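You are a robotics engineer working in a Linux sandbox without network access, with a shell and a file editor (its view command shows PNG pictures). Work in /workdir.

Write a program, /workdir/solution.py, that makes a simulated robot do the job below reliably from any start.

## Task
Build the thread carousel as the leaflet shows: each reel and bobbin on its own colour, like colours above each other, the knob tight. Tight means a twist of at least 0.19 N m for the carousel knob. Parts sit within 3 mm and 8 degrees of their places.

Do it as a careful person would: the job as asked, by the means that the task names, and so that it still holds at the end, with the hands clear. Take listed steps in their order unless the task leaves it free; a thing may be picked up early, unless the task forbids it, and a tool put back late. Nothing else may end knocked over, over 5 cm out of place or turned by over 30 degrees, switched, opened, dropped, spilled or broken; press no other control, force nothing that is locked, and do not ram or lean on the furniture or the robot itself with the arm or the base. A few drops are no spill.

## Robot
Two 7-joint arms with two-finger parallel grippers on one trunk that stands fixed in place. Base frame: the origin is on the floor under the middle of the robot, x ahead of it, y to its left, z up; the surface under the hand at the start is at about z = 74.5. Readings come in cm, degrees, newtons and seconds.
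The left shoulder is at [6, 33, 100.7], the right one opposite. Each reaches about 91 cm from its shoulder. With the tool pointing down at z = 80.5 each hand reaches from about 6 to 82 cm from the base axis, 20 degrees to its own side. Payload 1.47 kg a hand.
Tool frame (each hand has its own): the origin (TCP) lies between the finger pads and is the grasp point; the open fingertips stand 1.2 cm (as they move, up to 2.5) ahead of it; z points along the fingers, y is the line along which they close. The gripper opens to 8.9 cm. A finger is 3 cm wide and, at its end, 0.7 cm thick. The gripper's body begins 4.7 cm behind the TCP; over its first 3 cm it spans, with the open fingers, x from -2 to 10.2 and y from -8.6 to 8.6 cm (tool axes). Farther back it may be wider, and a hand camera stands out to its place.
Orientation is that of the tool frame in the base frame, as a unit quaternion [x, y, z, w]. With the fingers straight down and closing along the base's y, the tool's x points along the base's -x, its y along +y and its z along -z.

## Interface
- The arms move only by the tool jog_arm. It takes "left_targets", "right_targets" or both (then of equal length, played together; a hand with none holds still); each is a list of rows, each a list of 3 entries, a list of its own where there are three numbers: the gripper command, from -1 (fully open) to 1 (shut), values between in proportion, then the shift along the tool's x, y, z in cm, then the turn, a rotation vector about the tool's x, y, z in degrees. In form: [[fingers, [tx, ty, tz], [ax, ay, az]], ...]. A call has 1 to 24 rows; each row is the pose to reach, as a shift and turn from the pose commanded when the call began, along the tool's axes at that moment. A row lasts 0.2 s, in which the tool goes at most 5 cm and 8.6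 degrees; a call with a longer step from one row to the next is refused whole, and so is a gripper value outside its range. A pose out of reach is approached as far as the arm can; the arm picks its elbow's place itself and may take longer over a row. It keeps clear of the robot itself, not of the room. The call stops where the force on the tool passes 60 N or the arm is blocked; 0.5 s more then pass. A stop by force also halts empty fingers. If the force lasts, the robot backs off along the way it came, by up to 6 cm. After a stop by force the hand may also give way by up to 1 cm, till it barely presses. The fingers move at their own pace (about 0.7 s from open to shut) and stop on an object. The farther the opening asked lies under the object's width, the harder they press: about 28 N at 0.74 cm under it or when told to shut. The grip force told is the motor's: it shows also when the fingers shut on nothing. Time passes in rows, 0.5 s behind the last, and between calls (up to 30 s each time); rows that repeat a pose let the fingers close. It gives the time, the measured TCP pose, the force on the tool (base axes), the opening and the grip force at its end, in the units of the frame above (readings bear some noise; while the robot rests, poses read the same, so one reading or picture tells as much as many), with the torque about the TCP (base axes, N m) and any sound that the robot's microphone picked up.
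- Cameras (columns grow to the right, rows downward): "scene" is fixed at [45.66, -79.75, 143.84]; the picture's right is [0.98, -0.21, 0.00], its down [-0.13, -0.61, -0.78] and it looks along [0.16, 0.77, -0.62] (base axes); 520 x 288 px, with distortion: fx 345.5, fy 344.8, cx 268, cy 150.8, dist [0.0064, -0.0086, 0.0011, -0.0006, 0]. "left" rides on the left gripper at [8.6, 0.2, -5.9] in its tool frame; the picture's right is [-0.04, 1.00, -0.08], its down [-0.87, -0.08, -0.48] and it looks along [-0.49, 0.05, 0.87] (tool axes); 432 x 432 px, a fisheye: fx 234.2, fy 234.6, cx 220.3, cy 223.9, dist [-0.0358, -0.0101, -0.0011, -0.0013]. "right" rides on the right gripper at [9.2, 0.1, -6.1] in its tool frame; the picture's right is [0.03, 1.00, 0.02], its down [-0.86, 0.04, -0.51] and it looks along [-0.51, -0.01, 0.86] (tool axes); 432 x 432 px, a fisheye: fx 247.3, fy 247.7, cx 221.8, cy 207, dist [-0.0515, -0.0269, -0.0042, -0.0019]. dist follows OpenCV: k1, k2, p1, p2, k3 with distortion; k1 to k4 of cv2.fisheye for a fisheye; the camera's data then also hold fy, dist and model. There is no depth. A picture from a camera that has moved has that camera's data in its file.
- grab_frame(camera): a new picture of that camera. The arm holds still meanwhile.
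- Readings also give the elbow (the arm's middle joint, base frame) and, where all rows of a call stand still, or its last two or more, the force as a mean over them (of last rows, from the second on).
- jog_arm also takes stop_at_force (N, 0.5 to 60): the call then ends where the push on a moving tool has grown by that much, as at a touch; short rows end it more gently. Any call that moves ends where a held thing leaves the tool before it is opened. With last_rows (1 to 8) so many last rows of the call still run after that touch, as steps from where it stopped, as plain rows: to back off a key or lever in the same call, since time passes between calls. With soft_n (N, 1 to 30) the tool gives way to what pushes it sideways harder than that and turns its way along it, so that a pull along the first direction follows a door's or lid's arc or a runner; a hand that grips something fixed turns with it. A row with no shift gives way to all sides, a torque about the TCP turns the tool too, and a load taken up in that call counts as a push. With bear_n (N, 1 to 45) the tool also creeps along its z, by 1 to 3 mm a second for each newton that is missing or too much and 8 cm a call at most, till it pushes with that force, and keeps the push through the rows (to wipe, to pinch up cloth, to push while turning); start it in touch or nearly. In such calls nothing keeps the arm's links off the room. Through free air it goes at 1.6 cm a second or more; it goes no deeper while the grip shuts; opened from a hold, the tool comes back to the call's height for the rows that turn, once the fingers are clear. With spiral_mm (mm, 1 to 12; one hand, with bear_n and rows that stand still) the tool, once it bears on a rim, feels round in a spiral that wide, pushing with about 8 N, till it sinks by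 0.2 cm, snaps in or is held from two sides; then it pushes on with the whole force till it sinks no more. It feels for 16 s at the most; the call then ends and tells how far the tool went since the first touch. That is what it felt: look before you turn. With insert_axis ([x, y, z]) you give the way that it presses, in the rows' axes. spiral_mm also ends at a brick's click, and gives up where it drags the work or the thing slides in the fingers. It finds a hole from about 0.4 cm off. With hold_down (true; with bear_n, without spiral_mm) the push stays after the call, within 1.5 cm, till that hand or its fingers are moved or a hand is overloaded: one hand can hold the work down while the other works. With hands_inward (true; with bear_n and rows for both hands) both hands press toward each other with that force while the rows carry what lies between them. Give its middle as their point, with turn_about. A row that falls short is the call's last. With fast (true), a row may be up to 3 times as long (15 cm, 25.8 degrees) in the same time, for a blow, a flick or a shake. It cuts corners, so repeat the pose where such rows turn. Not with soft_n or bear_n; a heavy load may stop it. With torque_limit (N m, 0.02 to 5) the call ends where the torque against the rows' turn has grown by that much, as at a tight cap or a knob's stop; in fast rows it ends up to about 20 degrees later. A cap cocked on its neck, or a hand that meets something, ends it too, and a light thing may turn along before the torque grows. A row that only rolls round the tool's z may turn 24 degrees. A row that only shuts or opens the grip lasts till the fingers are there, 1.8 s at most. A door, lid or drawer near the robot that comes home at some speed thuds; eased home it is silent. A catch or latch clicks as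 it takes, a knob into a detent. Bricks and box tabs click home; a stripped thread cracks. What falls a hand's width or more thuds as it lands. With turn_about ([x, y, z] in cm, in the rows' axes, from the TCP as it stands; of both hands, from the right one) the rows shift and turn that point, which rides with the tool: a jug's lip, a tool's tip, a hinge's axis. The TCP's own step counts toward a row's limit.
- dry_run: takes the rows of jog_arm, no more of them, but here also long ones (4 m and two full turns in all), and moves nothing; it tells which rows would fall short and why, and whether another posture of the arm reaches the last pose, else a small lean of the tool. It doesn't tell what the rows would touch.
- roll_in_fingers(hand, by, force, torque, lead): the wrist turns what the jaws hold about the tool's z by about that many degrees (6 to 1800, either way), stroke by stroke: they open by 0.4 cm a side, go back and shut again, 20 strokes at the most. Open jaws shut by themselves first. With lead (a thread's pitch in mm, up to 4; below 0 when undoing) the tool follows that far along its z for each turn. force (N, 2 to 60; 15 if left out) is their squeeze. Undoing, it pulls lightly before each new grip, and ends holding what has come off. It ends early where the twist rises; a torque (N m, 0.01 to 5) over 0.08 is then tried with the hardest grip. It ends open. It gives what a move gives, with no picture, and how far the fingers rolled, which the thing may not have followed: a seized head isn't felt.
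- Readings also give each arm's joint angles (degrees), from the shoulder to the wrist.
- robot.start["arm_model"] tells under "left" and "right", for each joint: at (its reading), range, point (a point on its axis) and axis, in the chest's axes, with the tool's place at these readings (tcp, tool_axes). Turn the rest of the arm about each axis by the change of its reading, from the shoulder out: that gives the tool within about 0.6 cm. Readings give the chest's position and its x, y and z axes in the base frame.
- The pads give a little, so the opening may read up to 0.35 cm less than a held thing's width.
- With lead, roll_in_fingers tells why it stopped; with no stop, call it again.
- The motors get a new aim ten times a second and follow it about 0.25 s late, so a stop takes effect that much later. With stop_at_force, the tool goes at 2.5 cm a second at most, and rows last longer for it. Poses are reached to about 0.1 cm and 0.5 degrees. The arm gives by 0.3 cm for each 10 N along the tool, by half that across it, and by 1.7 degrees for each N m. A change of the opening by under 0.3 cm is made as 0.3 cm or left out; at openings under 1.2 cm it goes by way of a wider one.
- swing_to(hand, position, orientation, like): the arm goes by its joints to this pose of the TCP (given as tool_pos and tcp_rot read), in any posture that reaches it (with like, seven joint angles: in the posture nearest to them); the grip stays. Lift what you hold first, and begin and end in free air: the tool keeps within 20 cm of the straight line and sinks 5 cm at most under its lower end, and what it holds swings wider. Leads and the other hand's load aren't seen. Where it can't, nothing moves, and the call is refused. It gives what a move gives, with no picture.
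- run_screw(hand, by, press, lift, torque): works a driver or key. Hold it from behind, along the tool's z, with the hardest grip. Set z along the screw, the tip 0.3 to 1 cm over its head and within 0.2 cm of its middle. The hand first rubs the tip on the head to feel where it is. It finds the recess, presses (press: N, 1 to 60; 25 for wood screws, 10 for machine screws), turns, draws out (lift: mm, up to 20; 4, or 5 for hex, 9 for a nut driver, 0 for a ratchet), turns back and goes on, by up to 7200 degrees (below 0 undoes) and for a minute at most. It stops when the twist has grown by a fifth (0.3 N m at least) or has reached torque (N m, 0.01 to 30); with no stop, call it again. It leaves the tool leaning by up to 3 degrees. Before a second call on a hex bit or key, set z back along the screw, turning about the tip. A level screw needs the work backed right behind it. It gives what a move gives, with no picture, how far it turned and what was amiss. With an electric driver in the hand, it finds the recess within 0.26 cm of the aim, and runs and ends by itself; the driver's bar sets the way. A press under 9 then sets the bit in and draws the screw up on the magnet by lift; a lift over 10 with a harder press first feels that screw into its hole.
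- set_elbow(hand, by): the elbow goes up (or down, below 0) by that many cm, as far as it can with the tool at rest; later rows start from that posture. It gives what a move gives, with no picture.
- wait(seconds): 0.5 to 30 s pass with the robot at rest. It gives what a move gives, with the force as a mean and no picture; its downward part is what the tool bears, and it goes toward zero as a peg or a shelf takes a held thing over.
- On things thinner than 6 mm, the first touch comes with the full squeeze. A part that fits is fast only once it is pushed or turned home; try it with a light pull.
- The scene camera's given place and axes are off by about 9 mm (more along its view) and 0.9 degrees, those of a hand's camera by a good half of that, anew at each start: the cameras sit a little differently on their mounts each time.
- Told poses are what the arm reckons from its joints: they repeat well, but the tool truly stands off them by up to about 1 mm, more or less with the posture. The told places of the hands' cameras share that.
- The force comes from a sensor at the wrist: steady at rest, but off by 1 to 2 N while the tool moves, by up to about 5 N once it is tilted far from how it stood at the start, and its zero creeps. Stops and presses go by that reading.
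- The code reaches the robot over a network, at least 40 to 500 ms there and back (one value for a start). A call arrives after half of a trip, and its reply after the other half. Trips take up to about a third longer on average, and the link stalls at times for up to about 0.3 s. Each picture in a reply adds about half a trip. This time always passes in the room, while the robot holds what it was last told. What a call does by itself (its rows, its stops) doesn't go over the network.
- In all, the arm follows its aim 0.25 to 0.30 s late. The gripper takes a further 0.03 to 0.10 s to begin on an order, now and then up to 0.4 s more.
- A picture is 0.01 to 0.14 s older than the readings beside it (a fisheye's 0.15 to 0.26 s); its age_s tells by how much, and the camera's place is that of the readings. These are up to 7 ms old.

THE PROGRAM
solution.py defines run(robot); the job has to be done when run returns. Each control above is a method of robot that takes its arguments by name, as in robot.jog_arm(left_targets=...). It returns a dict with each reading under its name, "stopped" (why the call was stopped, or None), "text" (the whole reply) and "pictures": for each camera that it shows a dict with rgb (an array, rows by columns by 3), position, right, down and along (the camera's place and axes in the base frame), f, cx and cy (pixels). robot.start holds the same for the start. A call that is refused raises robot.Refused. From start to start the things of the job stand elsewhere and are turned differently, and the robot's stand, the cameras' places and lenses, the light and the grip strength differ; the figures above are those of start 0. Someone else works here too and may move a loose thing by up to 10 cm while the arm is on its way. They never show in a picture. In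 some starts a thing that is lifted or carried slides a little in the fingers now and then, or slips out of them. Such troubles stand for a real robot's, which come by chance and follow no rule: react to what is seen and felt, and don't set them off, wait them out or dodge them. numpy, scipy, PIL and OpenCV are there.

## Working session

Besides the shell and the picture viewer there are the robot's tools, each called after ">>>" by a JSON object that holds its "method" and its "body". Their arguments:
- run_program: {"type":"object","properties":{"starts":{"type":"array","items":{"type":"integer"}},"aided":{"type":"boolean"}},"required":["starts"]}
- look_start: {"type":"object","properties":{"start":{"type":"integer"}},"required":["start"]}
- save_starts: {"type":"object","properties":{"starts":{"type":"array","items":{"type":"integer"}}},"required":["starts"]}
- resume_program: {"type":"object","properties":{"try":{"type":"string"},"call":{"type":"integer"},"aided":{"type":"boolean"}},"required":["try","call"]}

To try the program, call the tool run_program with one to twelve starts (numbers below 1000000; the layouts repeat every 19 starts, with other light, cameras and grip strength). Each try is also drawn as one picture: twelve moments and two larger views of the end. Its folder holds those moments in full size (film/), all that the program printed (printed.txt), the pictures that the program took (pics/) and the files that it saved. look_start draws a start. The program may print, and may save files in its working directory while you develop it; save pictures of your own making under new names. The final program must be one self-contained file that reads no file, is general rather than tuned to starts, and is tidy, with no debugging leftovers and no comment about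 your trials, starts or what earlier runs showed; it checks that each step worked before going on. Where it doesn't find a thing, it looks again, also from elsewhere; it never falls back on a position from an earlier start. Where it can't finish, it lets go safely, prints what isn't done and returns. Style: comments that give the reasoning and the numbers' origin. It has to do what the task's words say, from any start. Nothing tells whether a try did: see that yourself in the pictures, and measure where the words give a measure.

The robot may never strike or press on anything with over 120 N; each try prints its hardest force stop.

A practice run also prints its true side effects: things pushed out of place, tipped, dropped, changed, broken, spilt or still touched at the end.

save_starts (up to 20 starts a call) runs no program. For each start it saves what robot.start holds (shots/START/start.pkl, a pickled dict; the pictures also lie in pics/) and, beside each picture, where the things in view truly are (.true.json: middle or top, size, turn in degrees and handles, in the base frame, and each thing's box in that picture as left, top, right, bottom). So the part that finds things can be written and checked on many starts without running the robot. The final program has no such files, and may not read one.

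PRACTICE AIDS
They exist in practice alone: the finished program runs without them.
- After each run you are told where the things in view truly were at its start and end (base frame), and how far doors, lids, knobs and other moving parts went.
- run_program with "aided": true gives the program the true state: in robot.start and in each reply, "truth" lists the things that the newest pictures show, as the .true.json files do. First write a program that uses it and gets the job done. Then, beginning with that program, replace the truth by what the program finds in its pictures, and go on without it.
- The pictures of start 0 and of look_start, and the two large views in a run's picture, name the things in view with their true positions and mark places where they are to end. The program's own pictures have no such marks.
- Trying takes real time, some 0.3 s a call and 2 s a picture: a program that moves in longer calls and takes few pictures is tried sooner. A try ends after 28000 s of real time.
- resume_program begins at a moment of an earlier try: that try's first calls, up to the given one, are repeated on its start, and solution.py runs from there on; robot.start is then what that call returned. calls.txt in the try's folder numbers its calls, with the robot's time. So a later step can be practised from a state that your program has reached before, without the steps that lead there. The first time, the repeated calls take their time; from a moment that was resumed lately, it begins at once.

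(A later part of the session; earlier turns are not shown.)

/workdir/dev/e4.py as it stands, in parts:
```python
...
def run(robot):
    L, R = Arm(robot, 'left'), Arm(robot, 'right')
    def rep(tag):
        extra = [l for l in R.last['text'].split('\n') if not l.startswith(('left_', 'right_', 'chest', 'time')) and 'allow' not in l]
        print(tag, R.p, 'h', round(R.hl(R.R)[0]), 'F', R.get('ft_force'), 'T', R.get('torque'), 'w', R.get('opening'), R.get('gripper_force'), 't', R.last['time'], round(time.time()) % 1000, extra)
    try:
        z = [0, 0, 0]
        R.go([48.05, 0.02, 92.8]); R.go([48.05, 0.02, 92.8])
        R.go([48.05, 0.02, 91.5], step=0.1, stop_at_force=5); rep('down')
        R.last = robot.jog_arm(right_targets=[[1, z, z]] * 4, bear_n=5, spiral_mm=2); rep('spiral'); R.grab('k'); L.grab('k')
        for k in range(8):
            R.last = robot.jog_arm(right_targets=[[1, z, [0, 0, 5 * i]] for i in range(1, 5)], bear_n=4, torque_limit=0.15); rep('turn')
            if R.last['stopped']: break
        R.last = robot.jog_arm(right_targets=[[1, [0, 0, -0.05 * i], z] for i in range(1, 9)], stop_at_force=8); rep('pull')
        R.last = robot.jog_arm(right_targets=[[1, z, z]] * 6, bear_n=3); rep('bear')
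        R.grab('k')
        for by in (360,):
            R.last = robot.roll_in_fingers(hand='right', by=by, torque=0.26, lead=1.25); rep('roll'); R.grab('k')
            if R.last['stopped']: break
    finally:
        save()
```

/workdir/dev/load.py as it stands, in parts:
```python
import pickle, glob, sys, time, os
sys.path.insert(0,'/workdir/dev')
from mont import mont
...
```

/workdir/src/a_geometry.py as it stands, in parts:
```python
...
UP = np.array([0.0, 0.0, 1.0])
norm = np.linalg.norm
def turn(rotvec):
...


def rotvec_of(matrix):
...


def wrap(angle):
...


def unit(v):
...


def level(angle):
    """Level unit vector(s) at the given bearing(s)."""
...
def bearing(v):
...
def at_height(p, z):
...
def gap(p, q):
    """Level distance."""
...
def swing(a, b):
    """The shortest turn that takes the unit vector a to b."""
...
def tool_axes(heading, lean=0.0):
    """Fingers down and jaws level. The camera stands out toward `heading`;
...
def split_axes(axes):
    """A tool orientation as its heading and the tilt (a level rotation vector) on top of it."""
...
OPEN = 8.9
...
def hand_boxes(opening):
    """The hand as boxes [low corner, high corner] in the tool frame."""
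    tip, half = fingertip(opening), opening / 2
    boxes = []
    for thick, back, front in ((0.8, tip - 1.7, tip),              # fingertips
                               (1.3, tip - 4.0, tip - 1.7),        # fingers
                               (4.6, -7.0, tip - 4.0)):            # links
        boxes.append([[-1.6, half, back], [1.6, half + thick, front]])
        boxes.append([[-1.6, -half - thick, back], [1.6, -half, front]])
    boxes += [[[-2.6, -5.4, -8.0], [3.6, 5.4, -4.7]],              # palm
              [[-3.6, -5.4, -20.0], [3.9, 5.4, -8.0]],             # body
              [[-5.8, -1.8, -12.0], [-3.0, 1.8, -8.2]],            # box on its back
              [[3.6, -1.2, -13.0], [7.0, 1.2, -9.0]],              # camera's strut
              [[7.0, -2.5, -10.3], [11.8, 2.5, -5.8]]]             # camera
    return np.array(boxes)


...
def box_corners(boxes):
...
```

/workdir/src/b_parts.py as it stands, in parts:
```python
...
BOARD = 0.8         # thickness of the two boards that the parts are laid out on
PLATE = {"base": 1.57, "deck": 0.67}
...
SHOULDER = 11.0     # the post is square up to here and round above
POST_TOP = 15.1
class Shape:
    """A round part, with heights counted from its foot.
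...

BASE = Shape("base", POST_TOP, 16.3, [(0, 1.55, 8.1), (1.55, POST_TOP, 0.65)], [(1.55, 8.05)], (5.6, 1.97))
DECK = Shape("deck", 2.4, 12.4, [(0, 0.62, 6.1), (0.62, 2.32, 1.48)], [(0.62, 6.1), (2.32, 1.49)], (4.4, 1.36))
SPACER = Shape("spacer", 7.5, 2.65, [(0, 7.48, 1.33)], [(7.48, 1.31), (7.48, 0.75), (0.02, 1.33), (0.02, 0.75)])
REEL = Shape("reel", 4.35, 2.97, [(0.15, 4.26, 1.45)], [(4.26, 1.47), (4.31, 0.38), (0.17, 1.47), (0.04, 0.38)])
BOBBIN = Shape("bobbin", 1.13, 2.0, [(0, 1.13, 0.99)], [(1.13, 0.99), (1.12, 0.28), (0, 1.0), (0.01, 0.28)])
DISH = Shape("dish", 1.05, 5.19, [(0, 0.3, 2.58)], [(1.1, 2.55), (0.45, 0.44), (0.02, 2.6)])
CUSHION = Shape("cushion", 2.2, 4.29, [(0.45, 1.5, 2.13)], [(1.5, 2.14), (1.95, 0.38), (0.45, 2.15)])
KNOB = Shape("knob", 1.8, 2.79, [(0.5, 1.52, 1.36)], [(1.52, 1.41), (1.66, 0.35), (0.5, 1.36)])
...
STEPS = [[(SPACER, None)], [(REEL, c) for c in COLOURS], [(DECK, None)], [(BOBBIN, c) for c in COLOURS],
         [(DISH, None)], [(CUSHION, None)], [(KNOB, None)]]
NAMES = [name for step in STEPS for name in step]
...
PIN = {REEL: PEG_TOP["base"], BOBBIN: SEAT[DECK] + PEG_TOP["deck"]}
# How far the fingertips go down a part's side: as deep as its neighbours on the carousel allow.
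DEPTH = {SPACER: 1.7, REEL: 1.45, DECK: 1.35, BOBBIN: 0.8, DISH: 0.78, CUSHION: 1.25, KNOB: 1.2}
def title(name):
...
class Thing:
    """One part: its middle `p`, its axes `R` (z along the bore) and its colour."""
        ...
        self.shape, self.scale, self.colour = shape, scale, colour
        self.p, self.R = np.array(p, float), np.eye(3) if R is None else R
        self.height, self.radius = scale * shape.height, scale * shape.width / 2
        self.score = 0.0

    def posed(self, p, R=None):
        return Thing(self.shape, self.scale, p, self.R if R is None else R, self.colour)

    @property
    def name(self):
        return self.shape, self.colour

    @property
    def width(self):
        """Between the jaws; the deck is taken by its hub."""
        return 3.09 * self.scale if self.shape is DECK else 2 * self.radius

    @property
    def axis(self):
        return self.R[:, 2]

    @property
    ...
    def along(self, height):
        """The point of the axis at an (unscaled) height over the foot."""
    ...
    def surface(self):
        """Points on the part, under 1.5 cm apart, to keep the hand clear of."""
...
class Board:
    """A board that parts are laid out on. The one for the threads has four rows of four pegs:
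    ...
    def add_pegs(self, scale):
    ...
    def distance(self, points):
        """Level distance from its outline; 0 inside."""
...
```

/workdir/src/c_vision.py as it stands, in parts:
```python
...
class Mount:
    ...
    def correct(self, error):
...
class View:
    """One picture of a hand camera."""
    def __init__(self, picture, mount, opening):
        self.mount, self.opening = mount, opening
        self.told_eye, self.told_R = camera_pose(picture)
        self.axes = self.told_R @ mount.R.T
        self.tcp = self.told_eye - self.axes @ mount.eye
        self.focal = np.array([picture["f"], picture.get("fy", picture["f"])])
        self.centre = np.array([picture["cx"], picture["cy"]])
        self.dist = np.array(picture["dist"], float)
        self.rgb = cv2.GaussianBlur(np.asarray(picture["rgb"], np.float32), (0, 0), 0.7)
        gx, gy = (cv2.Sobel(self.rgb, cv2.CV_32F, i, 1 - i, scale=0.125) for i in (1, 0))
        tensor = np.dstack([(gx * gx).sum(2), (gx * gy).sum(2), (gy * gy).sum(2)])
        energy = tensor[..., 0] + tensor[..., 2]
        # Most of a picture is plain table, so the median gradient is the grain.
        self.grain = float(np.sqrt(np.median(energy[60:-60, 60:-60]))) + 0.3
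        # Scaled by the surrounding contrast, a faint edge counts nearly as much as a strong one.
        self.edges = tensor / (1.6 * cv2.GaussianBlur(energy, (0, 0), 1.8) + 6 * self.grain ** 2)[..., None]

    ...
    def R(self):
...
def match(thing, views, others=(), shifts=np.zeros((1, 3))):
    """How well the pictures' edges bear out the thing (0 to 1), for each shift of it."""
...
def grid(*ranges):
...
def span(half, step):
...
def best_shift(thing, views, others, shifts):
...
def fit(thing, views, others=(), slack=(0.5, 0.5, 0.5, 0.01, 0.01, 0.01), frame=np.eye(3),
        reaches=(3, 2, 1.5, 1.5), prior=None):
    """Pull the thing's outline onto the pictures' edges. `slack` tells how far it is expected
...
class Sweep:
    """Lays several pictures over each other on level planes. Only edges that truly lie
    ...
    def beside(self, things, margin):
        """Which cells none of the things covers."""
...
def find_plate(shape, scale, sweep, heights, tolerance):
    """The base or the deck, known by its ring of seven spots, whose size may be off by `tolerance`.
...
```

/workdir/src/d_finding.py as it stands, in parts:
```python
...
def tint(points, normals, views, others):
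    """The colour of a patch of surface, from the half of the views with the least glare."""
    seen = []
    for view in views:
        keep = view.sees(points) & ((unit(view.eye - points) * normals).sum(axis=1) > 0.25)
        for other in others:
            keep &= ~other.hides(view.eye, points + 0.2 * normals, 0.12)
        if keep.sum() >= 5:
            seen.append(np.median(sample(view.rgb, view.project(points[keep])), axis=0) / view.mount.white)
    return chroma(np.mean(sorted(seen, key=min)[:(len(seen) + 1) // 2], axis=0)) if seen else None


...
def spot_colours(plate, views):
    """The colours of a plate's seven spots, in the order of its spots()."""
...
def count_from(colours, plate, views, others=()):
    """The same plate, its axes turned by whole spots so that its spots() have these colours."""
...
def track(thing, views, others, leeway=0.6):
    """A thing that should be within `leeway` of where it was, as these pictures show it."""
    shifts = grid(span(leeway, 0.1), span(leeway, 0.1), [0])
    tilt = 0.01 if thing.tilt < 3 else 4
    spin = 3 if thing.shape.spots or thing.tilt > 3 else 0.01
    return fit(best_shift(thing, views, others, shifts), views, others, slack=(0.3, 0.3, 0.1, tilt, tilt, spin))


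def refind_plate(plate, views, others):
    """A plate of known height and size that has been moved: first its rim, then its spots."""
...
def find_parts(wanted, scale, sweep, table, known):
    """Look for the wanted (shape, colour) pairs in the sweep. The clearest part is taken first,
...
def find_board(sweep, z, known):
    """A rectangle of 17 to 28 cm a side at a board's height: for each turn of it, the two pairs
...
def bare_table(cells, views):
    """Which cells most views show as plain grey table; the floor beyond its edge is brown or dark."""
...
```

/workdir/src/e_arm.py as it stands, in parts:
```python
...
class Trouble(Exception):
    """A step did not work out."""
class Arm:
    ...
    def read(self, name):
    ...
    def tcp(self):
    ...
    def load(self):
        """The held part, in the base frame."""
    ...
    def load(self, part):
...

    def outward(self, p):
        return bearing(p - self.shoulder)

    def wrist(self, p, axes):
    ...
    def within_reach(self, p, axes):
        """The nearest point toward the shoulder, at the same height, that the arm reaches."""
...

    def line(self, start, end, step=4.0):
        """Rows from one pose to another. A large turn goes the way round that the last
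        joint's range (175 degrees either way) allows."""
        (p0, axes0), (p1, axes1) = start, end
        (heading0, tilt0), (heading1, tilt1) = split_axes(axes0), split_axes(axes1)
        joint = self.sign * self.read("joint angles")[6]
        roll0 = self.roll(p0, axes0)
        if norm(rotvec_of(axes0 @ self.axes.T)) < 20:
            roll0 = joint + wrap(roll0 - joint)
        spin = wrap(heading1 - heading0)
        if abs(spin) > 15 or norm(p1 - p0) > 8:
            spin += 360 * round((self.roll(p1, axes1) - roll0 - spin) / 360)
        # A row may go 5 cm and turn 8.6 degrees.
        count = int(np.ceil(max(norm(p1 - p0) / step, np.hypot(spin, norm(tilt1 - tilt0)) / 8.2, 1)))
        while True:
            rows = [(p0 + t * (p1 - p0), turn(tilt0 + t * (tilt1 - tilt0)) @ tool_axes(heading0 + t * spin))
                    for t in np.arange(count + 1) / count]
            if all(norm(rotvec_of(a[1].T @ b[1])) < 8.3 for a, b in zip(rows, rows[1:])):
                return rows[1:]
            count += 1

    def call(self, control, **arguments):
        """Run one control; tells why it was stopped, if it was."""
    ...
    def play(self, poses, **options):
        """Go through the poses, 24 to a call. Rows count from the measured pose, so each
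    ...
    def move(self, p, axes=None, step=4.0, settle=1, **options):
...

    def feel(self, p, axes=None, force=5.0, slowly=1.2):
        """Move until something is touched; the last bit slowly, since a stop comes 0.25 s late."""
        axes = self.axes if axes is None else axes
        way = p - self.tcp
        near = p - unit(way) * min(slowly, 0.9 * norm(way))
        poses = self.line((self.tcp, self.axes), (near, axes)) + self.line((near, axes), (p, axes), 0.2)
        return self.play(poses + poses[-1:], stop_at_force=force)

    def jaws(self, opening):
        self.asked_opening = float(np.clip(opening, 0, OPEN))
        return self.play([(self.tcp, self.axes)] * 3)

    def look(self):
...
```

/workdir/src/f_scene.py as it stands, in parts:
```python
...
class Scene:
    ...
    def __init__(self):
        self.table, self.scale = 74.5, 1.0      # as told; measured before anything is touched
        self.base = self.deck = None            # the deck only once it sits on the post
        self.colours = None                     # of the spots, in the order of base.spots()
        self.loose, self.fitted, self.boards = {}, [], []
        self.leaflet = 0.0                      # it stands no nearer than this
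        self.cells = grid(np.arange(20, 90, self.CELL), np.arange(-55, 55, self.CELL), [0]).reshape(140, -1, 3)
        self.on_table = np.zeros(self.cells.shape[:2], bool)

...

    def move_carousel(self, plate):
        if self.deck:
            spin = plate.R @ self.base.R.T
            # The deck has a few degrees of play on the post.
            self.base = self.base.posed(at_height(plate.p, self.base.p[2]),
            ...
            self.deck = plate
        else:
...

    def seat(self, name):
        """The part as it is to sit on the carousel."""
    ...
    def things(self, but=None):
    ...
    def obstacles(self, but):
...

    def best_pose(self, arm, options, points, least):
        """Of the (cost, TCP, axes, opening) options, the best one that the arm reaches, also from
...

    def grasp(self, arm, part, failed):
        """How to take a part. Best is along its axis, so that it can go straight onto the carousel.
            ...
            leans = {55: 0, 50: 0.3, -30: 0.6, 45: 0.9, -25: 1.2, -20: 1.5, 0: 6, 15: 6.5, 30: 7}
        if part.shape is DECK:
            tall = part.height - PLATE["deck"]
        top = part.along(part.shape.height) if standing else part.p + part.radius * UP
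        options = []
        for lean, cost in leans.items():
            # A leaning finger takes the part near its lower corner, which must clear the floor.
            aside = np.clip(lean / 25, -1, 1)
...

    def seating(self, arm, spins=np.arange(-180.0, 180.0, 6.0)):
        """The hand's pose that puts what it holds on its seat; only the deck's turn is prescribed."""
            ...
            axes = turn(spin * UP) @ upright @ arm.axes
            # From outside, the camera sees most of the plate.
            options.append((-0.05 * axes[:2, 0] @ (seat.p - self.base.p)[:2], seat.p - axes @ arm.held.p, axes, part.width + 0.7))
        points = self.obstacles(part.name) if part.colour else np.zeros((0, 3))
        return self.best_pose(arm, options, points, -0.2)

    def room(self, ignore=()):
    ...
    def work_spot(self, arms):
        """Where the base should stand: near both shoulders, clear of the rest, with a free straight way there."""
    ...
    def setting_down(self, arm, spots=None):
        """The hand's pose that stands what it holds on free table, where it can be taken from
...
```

```bash
cd /workdir && df -h . | tail -1 && python - <<'E'
import re
def sub(f,a,b):
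    s=open(f).read(); assert s.count(a)==1,(f,a,s.count(a)); open(f,'w').write(s.replace(a,b))
sub('src/a_geometry.py','''              [[3.6, -1.2, -13.0], [7.0, 1.2, -9.0]],              # camera's strut
              [[7.0, -2.5, -10.3], [11.8, 2.5, -5.8]]]             # camera''','''              [[3.6, -2.5, -13.0], [11.8, 2.5, -5.8]]]             # camera and its strut''')
sub('src/b_parts.py','''BASE = Shape("base", POST_TOP, 16.3, [(0, 1.55, 8.1), (1.55, POST_TOP, 0.65)], [(1.55, 8.05)], (5.6, 1.97))''',
'''BASE = Shape("base", POST_TOP, 16.3, [(0, 1.55, 8.1), (1.55, SHOULDER, 0.65), (SHOULDER, POST_TOP, 0.4)],
             [(1.55, 8.05)], (5.6, 1.97))''')
s=open('src/e_arm.py').read()
a=s.index('    def line(self'); b=s.index('        # A row may go 5 cm')
s=s[:a]+'''    def line(self, start, end, step=4.0, unwind=False):
        """Rows from one pose to another. With `unwind`, the turn from the present pose goes
        the way round that the last joint's range (175 degrees either way) allows."""
        (p0, axes0), (p1, axes1) = start, end
        (heading0, tilt0), (heading1, tilt1) = split_axes(axes0), split_axes(axes1)
        spin = wrap(heading1 - heading0)
        if unwind:
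            joint = self.sign * self.read("joint angles")[6]
            roll = joint + wrap(self.roll(p0, axes0) - joint)
            spin += 360 * round((self.roll(p1, axes1) - roll - spin) / 360)
'''+s[b:]
a=s.index('    def feel(self'); b=s.index('    def jaws')
s=s[:a]+'''    def lower(self, p, axes=None, slowly=1.2, force=4.0):
        """Go straight down to a pose, or until something is touched. A stop comes 0.25 s late and the
        arm gives 0.3 cm for 10 N, so at the 1 cm/s of the last bit a touch stays under 15 N."""
        axes = self.axes if axes is None else axes
        top = max(self.tcp[2] - 0.1, p[2])
        over, near = (at_height(p, top), axes), (at_height(p, min(top, p[2] + slowly)), axes)
        poses = self.line((self.tcp, self.axes), over) + self.line(over, near) + self.line(near, (p, axes), 0.2)
        return self.play(poses + poses[-1:], stop_at_force=force)

'''+s[b:]
open('src/e_arm.py','w').write(s)
sub('src/f_scene.py','''        if part.shape is DECK:
            tall = part.height - PLATE["deck"]
''','''        if part.shape is DECK:
            tall = part.height - PLATE["deck"]
            # Its turn on the post is prescribed, and the wrist has to be able to get there.
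            spin = bearing(self.base.R[:, 0]) - bearing(part.R[:, 0]) - arm.outward(self.base.p)
            headings = headings[np.abs(wrap(headings + spin)) < 125]
''')
sub('src/f_scene.py','''    def seating(self, arm, spins=np.arange(-180.0, 180.0, 6.0)):''','''    def seating(self, arm, spins=np.arange(-180.0, 180.0, 3.0)):''')
sub('src/f_scene.py','''            # From outside, the camera sees most of the plate.
            options.append((-0.05 * axes[:2, 0] @ (seat.p - self.base.p)[:2], seat.p - axes @ arm.held.p, axes, part.width + 0.7))
''','''            # From outside, the camera sees most of the plate.
            cost = -0.1 * axes[:2, 0] @ (seat.p - self.base.p)[:2]
            options += [(cost + 8 * short, seat.p + short * UP - axes @ arm.held.p, axes, part.width + 0.7)
                        for short in SHORT.get(part.shape, (0,))]
''')
sub('src/b_parts.py','''# How far the fingertips go down''','''# Where the hand would meet the post's top, a part that is well on its pin slides the last bit by itself.
SHORT = {SPACER: (1.3,), REEL: (0, 1.0, 1.6)}
# How far the fingertips go down''')
sub('src/f_scene.py','''    def best_pose(self, arm''','''    def safe_height(self, arm, p, axes, points):
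        """How high the TCP has to be at this place for hand, wrist and load to pass 2 cm
        over all that is within 3 cm of them, and over a reel that may have been moved here."""
        balls = [(corner, 1.5, 0.0) for corner in box_corners(hand_boxes(arm.opening)).reshape(-1, 3) @ axes.T]
        balls += [(share * (arm.wrist(p, axes) - p), 7.0, 7.0) for share in (0.7, 1.0)]
        if arm.held:
            balls += [(point, 0.0, 0.0) for point in arm.held.surface()[::3] @ axes.T]
        points = points[gap(points, p) < 40]
        return 2.0 + max(points[gap(points, p + offset) < wide + 3.0, 2].max(initial=self.table + 5.0) + deep - offset[2]
                         for offset, wide, deep in balls)

    def best_pose(self, arm''')
E
cat > src/g_job.py <<'E'
# ---------------------------------------------------------------------------
# The job
# ---------------------------------------------------------------------------

# Camera places from which each hand sees every bit of its half of the table at least twice.
LOOKOUTS = {"left": [(76, 10), (78, 32), (63, 22), (62, 40), (48, 36), (48, 14)],
            "right": [(74, -22), (75, -40), (60, -44), (60, -24), (45, -22), (45, -40)]}
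MIDDLE_LOOKOUTS = [(38, -12), (38, 10), (54, 12), (56, -12), (70, -10), (68, 6)]
TIGHT = 0.26        # N m: the task's 0.19 and a margin for the wrist sensor's noise


def need(condition, trouble):
    if not condition:
        raise Trouble(trouble)
    return condition


class Job:
    def __init__(self, robot):
        state = dict(robot.start)
        self.left, self.right = self.arms = [Arm(robot, side, state) for side in ("left", "right")]
        self.scene = Scene()
        self.last_seen = {}                             # where to look first for a part that is gone
        self.failed = {name: [] for name in NAMES}      # headings at which a grasp went wrong
        self.tight = False

    # -- Getting about ------------------------------------------------------

    def travel(self, arm, p, axes, settle=2):
        """Straight up, over all that is in the way, and straight down. Only one hand is over the work."""
        for other in self.arms:
            if other is not arm and not other.parked and not arm.parked is None:
                self.park(other)
        self.fly(arm, p, axes, settle)
        arm.parked = False

    def fly(self, arm, p, axes, settle):
        scene, start = self.scene, (arm.tcp, arm.axes)
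        way = [start] + arm.line(start, (p, axes), 3.2, unwind=True)
        if scene.base:
            points = scene.obstacles(arm.held and arm.held.name)
            heights = np.array([max(q[2], scene.safe_height(arm, q, a, points)) for q, a in way])
        else:
            heights = np.array([max(q[2], scene.table + POST_TOP + 5) for q, _ in way])
        steps = np.arange(len(way))
        way = [start] + [(at_height(q, (heights - 2.3 * np.abs(steps - k)).max()), a) for k, (q, a) in enumerate(way)] + [(p, axes)]
        poses = [(arm.within_reach(q, a), a) for one, two in zip(way, way[1:]) for q, a in arm.line(one, two)]
        stopped = arm.play(poses + poses[-1:] * settle)
        need(not stopped, f"the way was blocked: {stopped}")

    def park(self, arm):
        p = np.array([30.0, 46.0 * arm.sign, self.scene.table + 30])
        self.fly(arm, p, tool_axes(arm.outward(p) + np.clip(arm.roll(arm.tcp, arm.axes), -130, 130)), 0)
        arm.parked = True

    def look_from(self, arm, xy, height, heading=None, lean=32.0):
        """A picture with the camera this high over a place; at the usual lean it looks straight down."""
        eye = at_height(xy, self.scene.table + height)
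        axes = tool_axes(arm.outward(eye) if heading is None else heading, lean)
        self.travel(arm, arm.within_reach(eye - axes @ arm.mount.eye, axes), axes)
        return arm.look()

    # -- Finding things -----------------------------------------------------

    def spot_base(self, view):
        middle = view.eye + view.R[:, 2] * 20
        plate = find_plate(BASE, 1.0, Sweep([view], middle - 32, middle + 32), [self.scene.table + PLATE["base"]], 0.12)
        return plate if plate and plate.score > 0.6 else None

    def calibrate(self, arm):
        """Look at the empty base from six sides. That gives the camera's error on its mount,
        the table's height and the kit's scale."""
        scene = self.scene
        base = scene.base
        for lookout in [(62, -4)] + MIDDLE_LOOKOUTS[::-1]:
            base = base or self.spot_base(self.look_from(arm, lookout, 36))
            side = 1 if arm.roll(arm.tcp, arm.axes) > 0 else -1
            seen = []
            for roll, lean, height in ((130, 0, 26.5), (55, 25, 29), (0, 45, 31), (0, 15, 39), (-55, 25, 29), (-130, 0, 26.5)):
                if base:
                    heading = arm.outward(base.p) + side * roll
                    place = base.p + level(heading) * height * np.tan(np.radians(24 - lean))
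                    view = self.look_from(arm, place, height, heading, lean)
                    plate = self.spot_base(view)
                    seen += [(view, plate)] if plate else []
                    base = plate or base
            if len(seen) < 5:
                base = None
            elif gap(seen[0][1].p, base.p) < 4:
                views, plates = zip(*seen)
                base, misfit = calibrate(views, plates)
                # Views of a base that stood still agree within 0.1 cm.
                if misfit.max() < 0.15:
                    scene.base, scene.scale, scene.table = base, base.scale, base.along(0)[2]
                    scene.colours = spot_colours(base, views)
                    return list(views)
                arm.mount.correct(np.zeros(6))
        raise Trouble("the base was not found")

    def scan(self, arm, lookouts, wanted):
        """Look down from these places for the wanted parts, and for any that are no longer where they were."""
        scene = self.scene
        arm.asked_opening = OPEN
        views = [self.look_from(arm, lookout, 29.5) for lookout in lookouts]
        sweep = Sweep(views, np.min(lookouts, axis=0) - 16, np.max(lookouts, axis=0) + 16)
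        wanted = list(wanted)
        for name, thing in list(scene.loose.items()):
            if sum(gap(view.eye, thing.p) < 18 for view in views) > 1 and match(thing, views, scene.things(name))[0] < 0.25:
                wanted.append(name)
                self.forget(name)
        if (DECK, None) in wanted:
            wanted.remove((DECK, None))
            deck = find_plate(DECK, scene.scale, sweep, scene.table + PLATE["deck"] + np.array([0, BOARD]), 0.05)
            if deck and deck.score > 0.55:
                scene.add(deck)
                scene.deck_views = views
        for thing in find_parts(wanted, scene.scale, sweep, scene.table, scene.things()).values():
            scene.add(thing)
        return sweep

    def survey(self):
        scene, views, fronts = self.scene, [], []
        for arm, shapes in ((self.right, (DECK, DISH, CUSHION, KNOB)), (self.left, (SPACER, REEL, BOBBIN))):
            views += self.calibrate(arm)
            fronts.append(scene.base.p[0] + 13)
            sweep = self.scan(arm, LOOKOUTS[arm.side], [name for name in NAMES if name[0] in shapes])
            views += sweep.views
            board = find_board(sweep, scene.table + BOARD, scene.things())
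            if board:
                scene.boards.append(board)
                if REEL in shapes:
                    board.add_pegs(scene.scale)
        scene.leaflet = min(fronts)
        scene.map_table(views)

    def forget(self, name):
        self.last_seen[name] = self.scene.loose.pop(name).p

    def nearest_arm(self, p):
        return min(self.arms, key=lambda arm: gap(p, arm.shoulder) + 12 * arm.parked)

    def search(self, name):
        """First round the place where the part was last, then all over the table."""
        rounds = [(arm, LOOKOUTS[arm.side]) for arm in self.arms] + [(self.right, MIDDLE_LOOKOUTS)]
        if name in self.last_seen:
            p = self.last_seen[name]
            rounds.sort(key=lambda r: gap(np.mean(r[1], axis=0), p[:2]))
            rounds.insert(0, (self.nearest_arm(p), p[:2] + 9 * level(np.array([45.0, 135, 225, 315]))[:, :2]))
        for arm, lookouts in rounds:
            self.scan(arm, lookouts, [name])
            if name in self.scene.loose:
                return self.scene.loose[name]
        raise Trouble("it was not found")

    def locate(self, arm, views):
        """Bring the carousel's place up to date; tells whether it was about where it was believed to be."""
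        scene = self.scene
        plate = scene.plate
        others = scene.things(plate.name) + ([arm.load] if arm.held else [])
        seen = track(plate, views, others)
        known = seen.score > 0.5
        if not known:
            seen = refind_plate(plate, views[-1:], [arm.load] if arm.held else [])
            need(seen.score > 0.35, "the carousel was not seen")
            seen = count_from(scene.colours, seen, views[-1:])
        scene.move_carousel(seen)
        return known

    def look_at_carousel(self, arm):
        p = self.scene.base.p
        for aside in (0, 90, -90):
            try:
                view = self.look_from(arm, p + (8 if aside else 2) * level(arm.outward(p) + aside), 31)
                self.locate(arm, [view])
                return view
            except Trouble:
                pass
        raise Trouble("the carousel was not found")

    # -- Handling -----------------------------------------------------------

    def draw_base_near(self):
        """Where the base starts, no hand reaches over its post with the fingers down. It weighs
        more than a hand may carry, so it is slid, held low on the post so that it can't tip."""
        scene = self.scene
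        for _ in range(5):
            base, spot = scene.base, scene.work_spot(self.arms)
            if gap(spot, base.p) < 3:
                return
            arm = self.nearest_arm(base.p)
            heading = arm.outward((spot + base.p) / 2)
            axes = tool_axes(heading, 45)
            p = base.along(7.0) - 1.1 * axes[:, 2]
            arm.asked_opening = 5.0
            self.travel(arm, p - 9 * axes[:, 2], axes)
            try:
                if not self.locate(arm, [arm.look()]):
                    continue
                p = scene.base.along(7.0) - 1.1 * axes[:, 2]
                need(not arm.move(p, axes, stop_at_force=8), "the hand met the post")
                arm.jaws(0)
                need(0.6 < arm.opening < 1.7, "the jaws missed the post")
                # Bearing a part of its weight makes it slide easily.
                arm.move(p + 0.25 * UP, axes)
                arm.move(p + 0.25 * UP + spot - scene.base.p, axes, step=1.5)
                arm.move(at_height(arm.tcp, p[2]), axes)
                scene.move_carousel(scene.plate.posed(scene.plate.p + at_height(arm.tcp - p, 0)))
            except Trouble as trouble:
                print(f"Base: {trouble}")
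            arm.jaws(5.0)
            arm.move(arm.tcp - 7 * axes[:, 2], settle=0)
            self.look_at_carousel(arm)

    def best_grasp(self, name):
        """The better hand for a part, and its grasp."""
        part = self.scene.loose[name]
        grasps = [(arm, self.scene.grasp(arm, part, self.failed[name])) for arm in self.arms if gap(part.p, arm.shoulder) < 90]
        return min([(arm, (grasp[0] + 2.5 * arm.parked + 0.01 * gap(part.p, arm.shoulder), *grasp[1:])) for arm, grasp in grasps if grasp],
                   key=lambda choice: choice[1][0], default=None)

    def see_part(self, name, views):
        scene = self.scene
        part = track(scene.loose[name], views, scene.things(name))
        if part.score < 0.35:
            self.forget(name)
            raise Trouble("it is no longer there")
        scene.loose[name] = part
        return part

    def pick(self, name):
        scene = self.scene
        part = scene.loose.get(name) or self.search(name)
        if part.shape is DECK and scene.deck_views:
            part = scene.loose[name] = count_from(scene.colours, part, scene.deck_views)
            scene.deck_views = None
        arm, (_, p, axes, opening) = need(self.best_grasp(name), "there is no room for the fingers")
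        offset = p - part.p
        arm.asked_opening = opening
        self.travel(arm, at_height(p, max(p[2] + 4, scene.table + 9)), axes)
        views = [arm.look()]
        part = self.see_part(name, views)
        if arm.lower(part.p + offset, axes):
            self.failed[name].append(split_axes(axes)[0])
            arm.move(arm.tcp + 0.15 * UP)
            need(arm.tcp[2] - (part.p + offset)[2] < 0.4 * DEPTH[part.shape], "the fingers met something")
            offset = arm.tcp - part.p
        views.append(arm.look())
        self.see_part(name, views[1:])
        scene.loose[name] = part
        part = self.see_part(name, views)
        if norm(part.p + offset - arm.tcp) > 0.25:
            arm.move(part.p + offset, axes, step=0.2, stop_at_force=4)
        arm.jaws(part.width - 1.2)
        if abs(arm.opening - part.width) > 0.35:
            self.failed[name].append(split_axes(axes)[0])
            trouble = f"the jaws shut to {arm.opening:.1f} cm"
            arm.jaws(opening)
            raise Trouble(trouble)
        # The jaws centre the part and set it square between them.
        arm.load = scene.loose.pop(name)
        held = arm.held
        arm.held = held.posed(held.p * [1, 0, 1], swing(held.axis, unit(held.axis * [1, 0, 1])) @ held.R)
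        return arm

    def see_load(self, arm, view):
        """Measure how the part sits in the jaws: it may have slid or swung between them."""
        need(arm.holds, "it slipped out")
        part, axes = arm.load, arm.axes
        spin = 4 if part.shape is DECK else 0.01
        frame = dict(frame=axes)
        seen = fit(best_shift(part, [view], (), grid(span(0.3, 0.1), span(0.1, 0.1), [0]) @ axes.T), [view],
                   slack=(0.2, 0.1, 0.02, 0.5, 0.5, spin), prior=part, **frame)
        shifts = grid(span(1.0, 0.1), [0], span(1.0, 0.1)) @ axes.T
        guesses = [best_shift(seen.posed(seen.p, turn(angle * axes[:, 1]) @ seen.R), [view], (), shifts) for angle in span(30, 5)]
        slid = fit(max(guesses, key=lambda t: t.score), [view], slack=(0.3, 0.05, 0.3, 1, 5, spin), **frame)
        arm.load = slid if slid.score > seen.score + 0.1 else seen
        return seen, slid

    def let_go(self, arm, opening, rise):
        arm.jaws(opening)
        arm.held = None
        arm.move(arm.within_reach(arm.tcp + rise * UP, arm.axes), step=2.0, settle=2)

    def set_down(self, arm):
        scene = self.scene
        _, p, axes, _ = need(scene.setting_down(arm), "there is no room to set it down")
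        self.travel(arm, p + 4 * UP, axes)
        self.see_load(arm, arm.look())
        _, p, axes, opening = need(scene.setting_down(arm, [(0, arm.load.p)]), "there is no room to set it down")
        arm.lower(p - 0.4 * UP, axes, force=3)
        need(arm.holds, "it slipped out")
        part = arm.load
        self.let_go(arm, opening, 4)
        scene.add(part, settled=35)

    def insert(self, arm):
        """Line the part's bore up with its pin, both seen by the same camera, and lower it."""
        scene, shape = self.scene, arm.held.shape
        pin = scene.base.along(PIN.get(shape, POST_TOP))[2]

        def over_pin(pose, height):
            _, p, axes, _ = pose
            return p + (pin + height - (p + axes @ arm.held.p)[2] + arm.held.height / 2) * UP, axes

        pose, views = scene.seating(arm), []
        for _ in range(6):
            need(pose and arm.held.axis[2] < -0.96, "it sits askew in the jaws")
            p, axes = over_pin(pose, 1.2 if views else 5.0)
            if views and norm(p - arm.tcp) < 12 and norm(rotvec_of(axes @ arm.axes.T)) < 20:
                arm.move(p, axes, step=2.0, settle=2)
            else:
                # The deck would hide the base from the camera, so its first look is from beside.
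                self.travel(arm, p - (8 if shape is DECK else 0) * axes[:, 0], axes)
                views = []
            views = views[:1] + [arm.look()]
            self.see_load(arm, views[-1])
            views[-1].load = arm.load
            if not self.locate(arm, views):
                views = []
            pose = scene.seating(arm, [0.0]) or scene.seating(arm)
            if pose and len(views) > 1 and norm(over_pin(pose, 1.2)[0] - arm.tcp) < 0.7 and norm(rotvec_of(pose[2] @ arm.axes.T)) < 8:
                arm.move(*over_pin(pose, 0.5))
                if self.push_home(arm, over_pin(pose, -0.5)[0] if shape is KNOB else pose[1], pose[2]):
                    return pose[3]
                arm.move(at_height(arm.tcp, over_pin(pose, 1.2)[0][2]), step=1.0)
        raise Trouble("it does not go on")

    def push_home(self, arm, p, axes):
        """Lower the part onto its seat; where it lands on the pin or on the post's shoulder, feel for the way in."""
        for _ in range(3):
            arm.lower(p - 0.2 * UP, axes, slowly=20)
            need(arm.holds, "it slipped out")
            height = arm.tcp[2]
            if height < p[2] + 0.25:
                return True
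            arm.play([(arm.tcp, arm.axes)] * 4, bear_n=5, spiral_mm=3)
            need(arm.holds, "it slipped out")
            if arm.tcp[2] > height - 0.2:
                return False
            p = at_height(arm.tcp, p[2])
        return False

    def tighten(self, arm):
        z = arm.tcp[2]
        for _ in range(3):
            stopped = arm.call("roll_in_fingers", hand=arm.side, by=1800, torque=TIGHT, lead=1.25)
            print("roll", stopped, arm.tcp[2] - z, arm.state.get("fingers rolled"))
            if stopped:
                self.tight = "torque asked" in stopped
                break

    def fit_part(self, name):
        scene = self.scene
        arm = self.pick(name)
        if arm.held.axis[2] > -0.97 or not scene.seating(arm):
            self.set_down(arm)
            return
        opening = self.insert(arm)
        if name[0] is KNOB:
            self.tighten(arm)
        if name[0] is DECK:
            scene.deck = scene.seat(name)
        scene.fitted.append(name)
        self.let_go(arm, opening, 4)
        arm.look()

    def recover(self):
        """After a trouble: stand what is still held on the table, and note where anything fell."""
        for arm in self.arms:
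            for _ in range(3):
                if arm.held and arm.holds:
                    try:
                        self.set_down(arm)
                    except Trouble as trouble:
                        print(f"Setting down: {trouble}")
            if arm.held:
                self.last_seen[arm.held.name] = arm.load.p
                arm.held = None

    def easiest(self, names):
        """Parts that are easy to take go first and make room round the others."""
        def cost(name):
            choice = name in self.scene.loose and self.best_grasp(name)
            return choice[1][0] + 20 * (self.scene.loose[name].tilt > 40) if choice else 100

        return min(names, key=cost) if len(names) > 1 else names[0]

    def build(self):
        for step in STEPS:
            attempts = dict.fromkeys(step, 0)
            while names := [name for name in step if name not in self.scene.fitted]:
                name = self.easiest(names)
                attempts[name] += 1
                need(attempts[name] <= 8, f"the {title(name)} could not be fitted")
                try:
                    self.fit_part(name)
                except Trouble as trouble:
                    print(f"The {title(name)}: {trouble}")
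                    self.recover()


def run(robot):
    job = Job(robot)
    try:
        job.survey()
        job.draw_base_near()
        job.build()
    except Trouble as trouble:
        print(f"Stopped: {trouble}.")
    for arm in job.arms:
        if not arm.parked:
            job.park(arm)
    missing = [title(name) for name in NAMES if name not in job.scene.fitted]
    print(f"Not fitted: {', '.join(missing)}." if missing else "The carousel is built." if job.tight else "The knob is not tight.")
E
python - <<'E'
def sub(f,a,b):
    s=open(f).read(); assert s.count(a)==1,(f,a,s.count(a)); open(f,'w').write(s.replace(a,b))
import os; os.chdir('/workdir')
sub('src/g_job.py',' and not arm.parked is None','')
sub('src/e_arm.py','''    def outward(self''','''    @property
    def holds(self):
        """The jaws are told to shut well under the part's width, so without it they do."""
        return self.held is not None and self.opening > self.held.width - 0.7

    def outward(self''')
sub('src/c_vision.py','''        self.mount, self.opening = mount, opening
''','''        self.mount, self.opening = mount, opening
        self.load = None        # what the hand held, which hides a part of the picture
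''')
sub('src/c_vision.py','''    for other in others:
        reach = sum(''','''    for other in [*others, view.load] if view.load else others:
        reach = sum(''')
sub('src/g_job.py','''        others = scene.things(plate.name) + ([arm.load] if arm.held else [])
        seen = track(plate, views, others)''','''        seen = track(plate, views, scene.things(plate.name))''')
sub('src/g_job.py','''views[-1:], [arm.load] if arm.held else [])''','''views[-1:], ())''')
sub('src/d_finding.py','''slack=(0.3, 0.3, 0.1, tilt, tilt, spin))''','''slack=(0.3, 0.3, rise, tilt, tilt, spin))''')
sub('src/d_finding.py','''    tilt = 0.01 if thing.tilt < 3 else 4
''','''    rise = 0.2 if len(views) > 1 else 0.02      # one picture hardly tells the height
    tilt = 0.01 if thing.tilt < 3 else 4
''')
sub('src/f_scene.py','''    def move_carousel(self''','''    def add(self, thing, settled=8):
        """Note a loose part. One that slants by less than `settled` stands on its floor."""
        if thing.axis[2] < 0 and thing.shape in (SPACER, REEL, BOBBIN):     # their ends are alike
            thing = thing.posed(thing.p, thing.R * [1, -1, -1])
        if thing.tilt < settled:
            foot = thing.p[2] - thing.height / 2
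            floor = self.table + BOARD * (foot > self.table + BOARD / 2)
            thing = thing.posed(thing.p + np.clip(floor - foot, -0.3, 0.3) * UP, swing(thing.axis, UP) @ thing.R)
        self.loose[thing.name] = thing

    def map_table(self, views):
        under = [gap(self.cells, thing.p) < thing.radius + thing.height / 2 + 3 for thing in self.things()]
        under += [board.distance(self.cells) < 2 for board in self.boards]
        self.on_table = bare_table(self.cells + self.table * UP, views) | np.any(under, axis=0)

    def move_carousel(self''')
sub('src/f_scene.py','''        self.loose, self.fitted, self.boards = {}, [], []
''','''        self.loose, self.fitted, self.boards = {}, [], []
        self.deck_views = None
''')
E
cat > dev/rec.py <<'E'

# ---- development recorder ----
import pickle, time, sys, builtins, traceback
np.set_printoptions(suppress=True, precision=2, linewidth=200)
SHOTS = []; LOG = open('log.txt', 'w'); CALLS = [0]; STATES = {}; JOB = []; TRUTH = {}
def log(*a):
    builtins.print(f"[{CALLS[0]} {JOB[0].left.state['time']:.0f}s]" if JOB else '', *a, file=LOG, flush=True)
def print(*a): builtins.print(*[str(x)[:150] for x in a]); log('PRINT', *a)
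_SH = {s.name: s for s in (BASE, DECK, SPACER, REEL, BOBBIN, DISH, CUSHION, KNOB)}
def _t(t): return t and (t.shape.name, t.scale, t.p, t.R, t.colour)
def _u(t): return t and Thing(_SH[t[0]], *t[1:])
def _state(j):
    s = j.scene
    return dict(table=s.table, scale=s.scale, base=_t(s.base), deck=_t(s.deck), colours=s.colours, loose=[_t(t) for t in s.loose.values()], fitted=[(n[0].name, n[1]) for n in s.fitted],
                boards=[b.__dict__ for b in s.boards], leaflet=s.leaflet, on_table=np.packbits(s.on_table),
                arms=[(a.mount.eye, a.mount.R, a.mount.error, a.mount.white, a.asked_opening, _t(a.held), a.parked) for a in j.arms])
def _restore(j, d):
    s = j.scene; s.table, s.scale, s.base, s.deck, s.colours, s.leaflet = d['table'], d['scale'], _u(d['base']), _u(d['deck']), d['colours'], d['leaflet']
    s.loose = {t.name: t for t in map(_u, d['loose'])}; s.fitted = [(_SH[a], b) for a, b in d['fitted']]; s.on_table = np.unpackbits(d['on_table']).reshape(s.on_table.shape) > 0
    for b in d['boards']: s.boards.append(Board.__new__(Board)); s.boards[-1].__dict__.update(b)
    for a, x in zip(j.arms, d['arms']):
        a.mount.eye, a.mount.R = x[:2]; a.mount.correct(x[2]); a.mount.white, a.asked_opening, a.held, a.parked = x[3], x[4], _u(x[5]), x[6]
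def _err(t):
    key = {'reel': f'{t.colour} cotton', 'bobbin': f'{t.colour} machine'}.get(t.shape.name, t.shape.name)
    for n, x in TRUTH.items():
        if key in n: return f"err {t.p - x['centre']} tilt {t.tilt:.1f}/{x['tilt']}"
    return f'at {t.p} tilt {t.tilt:.1f}'
def _look(self):
    r = self.robot.grab_frame(camera=self.side); CALLS[0] += 1
    pic = r["pictures"][self.side]; TRUTH.clear(); TRUTH.update({t['name']: t for t in r.get('truth') or [] if 'centre' in t})
    SHOTS.append(dict(pic={k: v for k, v in pic.items() if k != 'rgb'}, side=self.side, opening=self.opening, truth=r.get('truth'), tag=sys._getframe(1).f_code.co_name + '<' + sys._getframe(2).f_code.co_name, time=self.state['time'], call=CALLS[0],
                      mount=(self.mount.eye, self.mount.R, self.mount.error.copy()), joints=self.read('joint angles'), state=_state(JOB[0])))
    log(' look', len(SHOTS) - 1, SHOTS[-1]['tag'])
    v = View(pic, self.mount, self.opening); v.index = len(SHOTS) - 1
    return v
Arm.look = _look
def _wrap(cls, name, after=None, before=None):
    f = getattr(cls, name)
    def g(*a, **k):
        if before: before(*a, **k)
        r = f(*a, **k)
        if after: after(r, *a, **k)
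        return r
    setattr(cls, name, g)
def _call(r, A, control, **k):
    CALLS[0] += 1; who = [f.name for f in traceback.extract_stack()[:-2] if f.name not in ('g', 'play', 'fly')][-2:]
    h, t = split_axes(A.axes); extra = [l for l in A.state['text'].split('\n') if not l.startswith(('left_', 'right_', 'chest', 'time', 'truth')) and 'allow' not in l]
    log('  ', A.side[0], '.'.join(who), A.tcp, f'h{h:.0f} l{norm(t):.0f} w{A.opening} F', A.read('ft_force'), 'Tz', A.read('torque')[2], 'el', round(A.read('elbow')[2]), 'j7', round(A.read('joint angles')[6]), *[f'{a}={b}' for a, b in k.items() if 'targets' not in a and a != 'stop_at_force'], ' | '.join(e.split('; the comm')[0][:130] for e in extra))
_wrap(Arm, 'call', _call)
_wrap(Job, '__init__', lambda r, j, robot: JOB.append(j))
def _begin(j, name): STATES[CALLS[0]] = _state(j); log('PART', title(name))
_wrap(Job, 'fit_part', before=_begin)
_track = track
def track(thing, views, others, *a, **k):
    t = _track(thing, views, others, *a, **k); log(' track', title(t.name), len(views), f'sc {t.score:.2f} moved', t.p - thing.p, f'{rotvec_of(t.R @ thing.R.T)[2]:.1f}', _err(t)); return t
_wrap(Job, 'see_load', lambda r, j, A, v: log(' load', ' | '.join(f'sc {t.score:.2f} {(t.p - A.tcp) @ A.axes} {_err(t)}' for t in r)))
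_wrap(Scene, 'add', lambda r, s, t, **k: log(' add', title(t.name), f'{t.score:.2f}', s.loose[t.name].p, _err(s.loose[t.name])))
_run = run
def run(robot):
    t0 = time.time(); c0 = time.process_time()
    try:
        (resumed if 'resumed' in globals() else _run)(robot)
    finally:
        builtins.print(f'real {time.time() - t0:.0f} cpu {time.process_time() - c0:.0f}')
        pickle.dump(SHOTS, open('shots.pkl', 'wb')); pickle.dump(STATES, open('states.pkl', 'wb'))
E
cat > mk.sh <<'E'
#!/bin/sh
cd /workdir; cat src/[a-z]_*.py dev/rec.py "$@" > solution.py; python -m pyflakes solution.py 2>/dev/null | grep -v redefinition; python -m py_compile solution.py
E
chmod +x mk.sh; ./mk.sh; cat runs/008_start0/calls.txt | head -5; cat runs/005_start0/calls.txt | head -8
```

```text
/dev/vda        252G  2.0G   80G   3% /
1 2.4 s jog_arm
2 3.4 s jog_arm
3 4.5 s jog_arm
4 5.5 s jog_arm
5 6.5 s jog_arm
1 2.4 s jog_arm
2 3.4 s jog_arm
3 4.5 s jog_arm
4 5.5 s jog_arm
5 6.5 s jog_arm
6 7.5 s jog_arm
7 8.6 s jog_arm
8 9.6 s jog_arm
```

>>> {"method": "run_program", "body": {"starts": [0], "aided": true}}

```text
start 0: the program ran to its end; ended at 1007 s after 404 calls; force stops 0; side effects: none; picture: runs/011_start0/film.png
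truly, at the start (base frame, cm): carousel base middle [71.2, -4.5, 82.1], turned 126.0 degrees; orange cotton reel middle [64.2, 30.1, 77.5], turned -126.0 degrees; orange machine bobbin middle [48.4, 20.7, 75.1], turned 73.0 degrees; red cotton reel middle [66.1, 18.4, 77.5], turned 33.0 degrees; red machine bobbin middle [60.7, 30.4, 75.8], turned 63.0 degrees; yellow cotton reel middle [73.5, 34.7, 76.7], turned -5.0 degrees; yellow machine bobbin middle [60.4, 26.4, 75.8], turned -34.0 degrees; blue cotton reel middle [48.0, 32.9, 76.7], turned -106.0 degrees; blue machine bobbin middle [56.6, 19.2, 75.8], turned -161.0 degrees; green cotton reel middle [72.2, 27.0, 77.5], turned -97.0 degrees; green machine bobbin middle [53.2, 20.2, 75.8], turned 46.0 degrees; purple cotton reel middle [65.2, 24.3, 77.5], turned 108.0 degrees; purple machine bobbin middle [53.1, 14.6, 75.8], turned -17.0 degrees; black cotton reel middle [76.3, 28.5, 76.7], turned -175.0 degrees; black machine bobbin middle [53.5, 27.0, 75.8], turned -50.0 degrees; wooden spacer middle [74.1, 14.9, 79.0], turned 164.0 degrees
truly, at the end (base frame, cm): carousel base middle [44.6, -3.4, 82.1], turned 143.0 degrees; orange cotton reel middle [48.0, 1.0, 78.2], turned 79.0 degrees; orange machine bobbin middle [47.3, 0.1, 84.8], turned 106.0 degrees; red cotton reel middle [43.2, 2.0, 78.2], turned -178.0 degrees; red machine bobbin middle [43.6, 0.9, 84.8], turned -47.0 degrees; yellow cotton reel middle [39.5, -1.1, 78.2], turned 112.0 degrees; yellow machine bobbin middle [40.6, -1.5, 84.8], turned -137.0 degrees; blue cotton reel middle [39.6, -5.9, 78.2], turned 169.0 degrees; blue machine bobbin middle [40.6, -5.4, 84.8], turned 9.0 degrees; green cotton reel middle [43.5, -8.8, 78.2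], turned -81.0 degrees; green machine bobbin middle [43.8, -7.7, 84.8], turned -151.0 degrees; purple cotton reel middle [48.2, -7.7, 78.2], turned -56.0 degrees; purple machine bobbin middle [47.5, -6.8, 84.8], turned 15.0 degrees; black cotton reel middle [50.2, -3.3, 78.2], turned -79.0 degrees; black machine bobbin middle [49.1, -3.3, 84.8], turned -70.0 degrees; wooden spacer middle [44.6, -3.4, 79.8], turned 158.0 degrees
The dish: the way was blocked: stopped in row 5 (right hand): the held thing left the tool; the commanded pose is now the measured one
The cushion: it does not go on
roll None -0.3100000000000023 1020.0
roll None -0.4900000000000091 900.0
roll the twist at the wrist rose to the torque asked for -0.5500000000000114 40.0
The carousel is built.
real 2166 cpu 80
```

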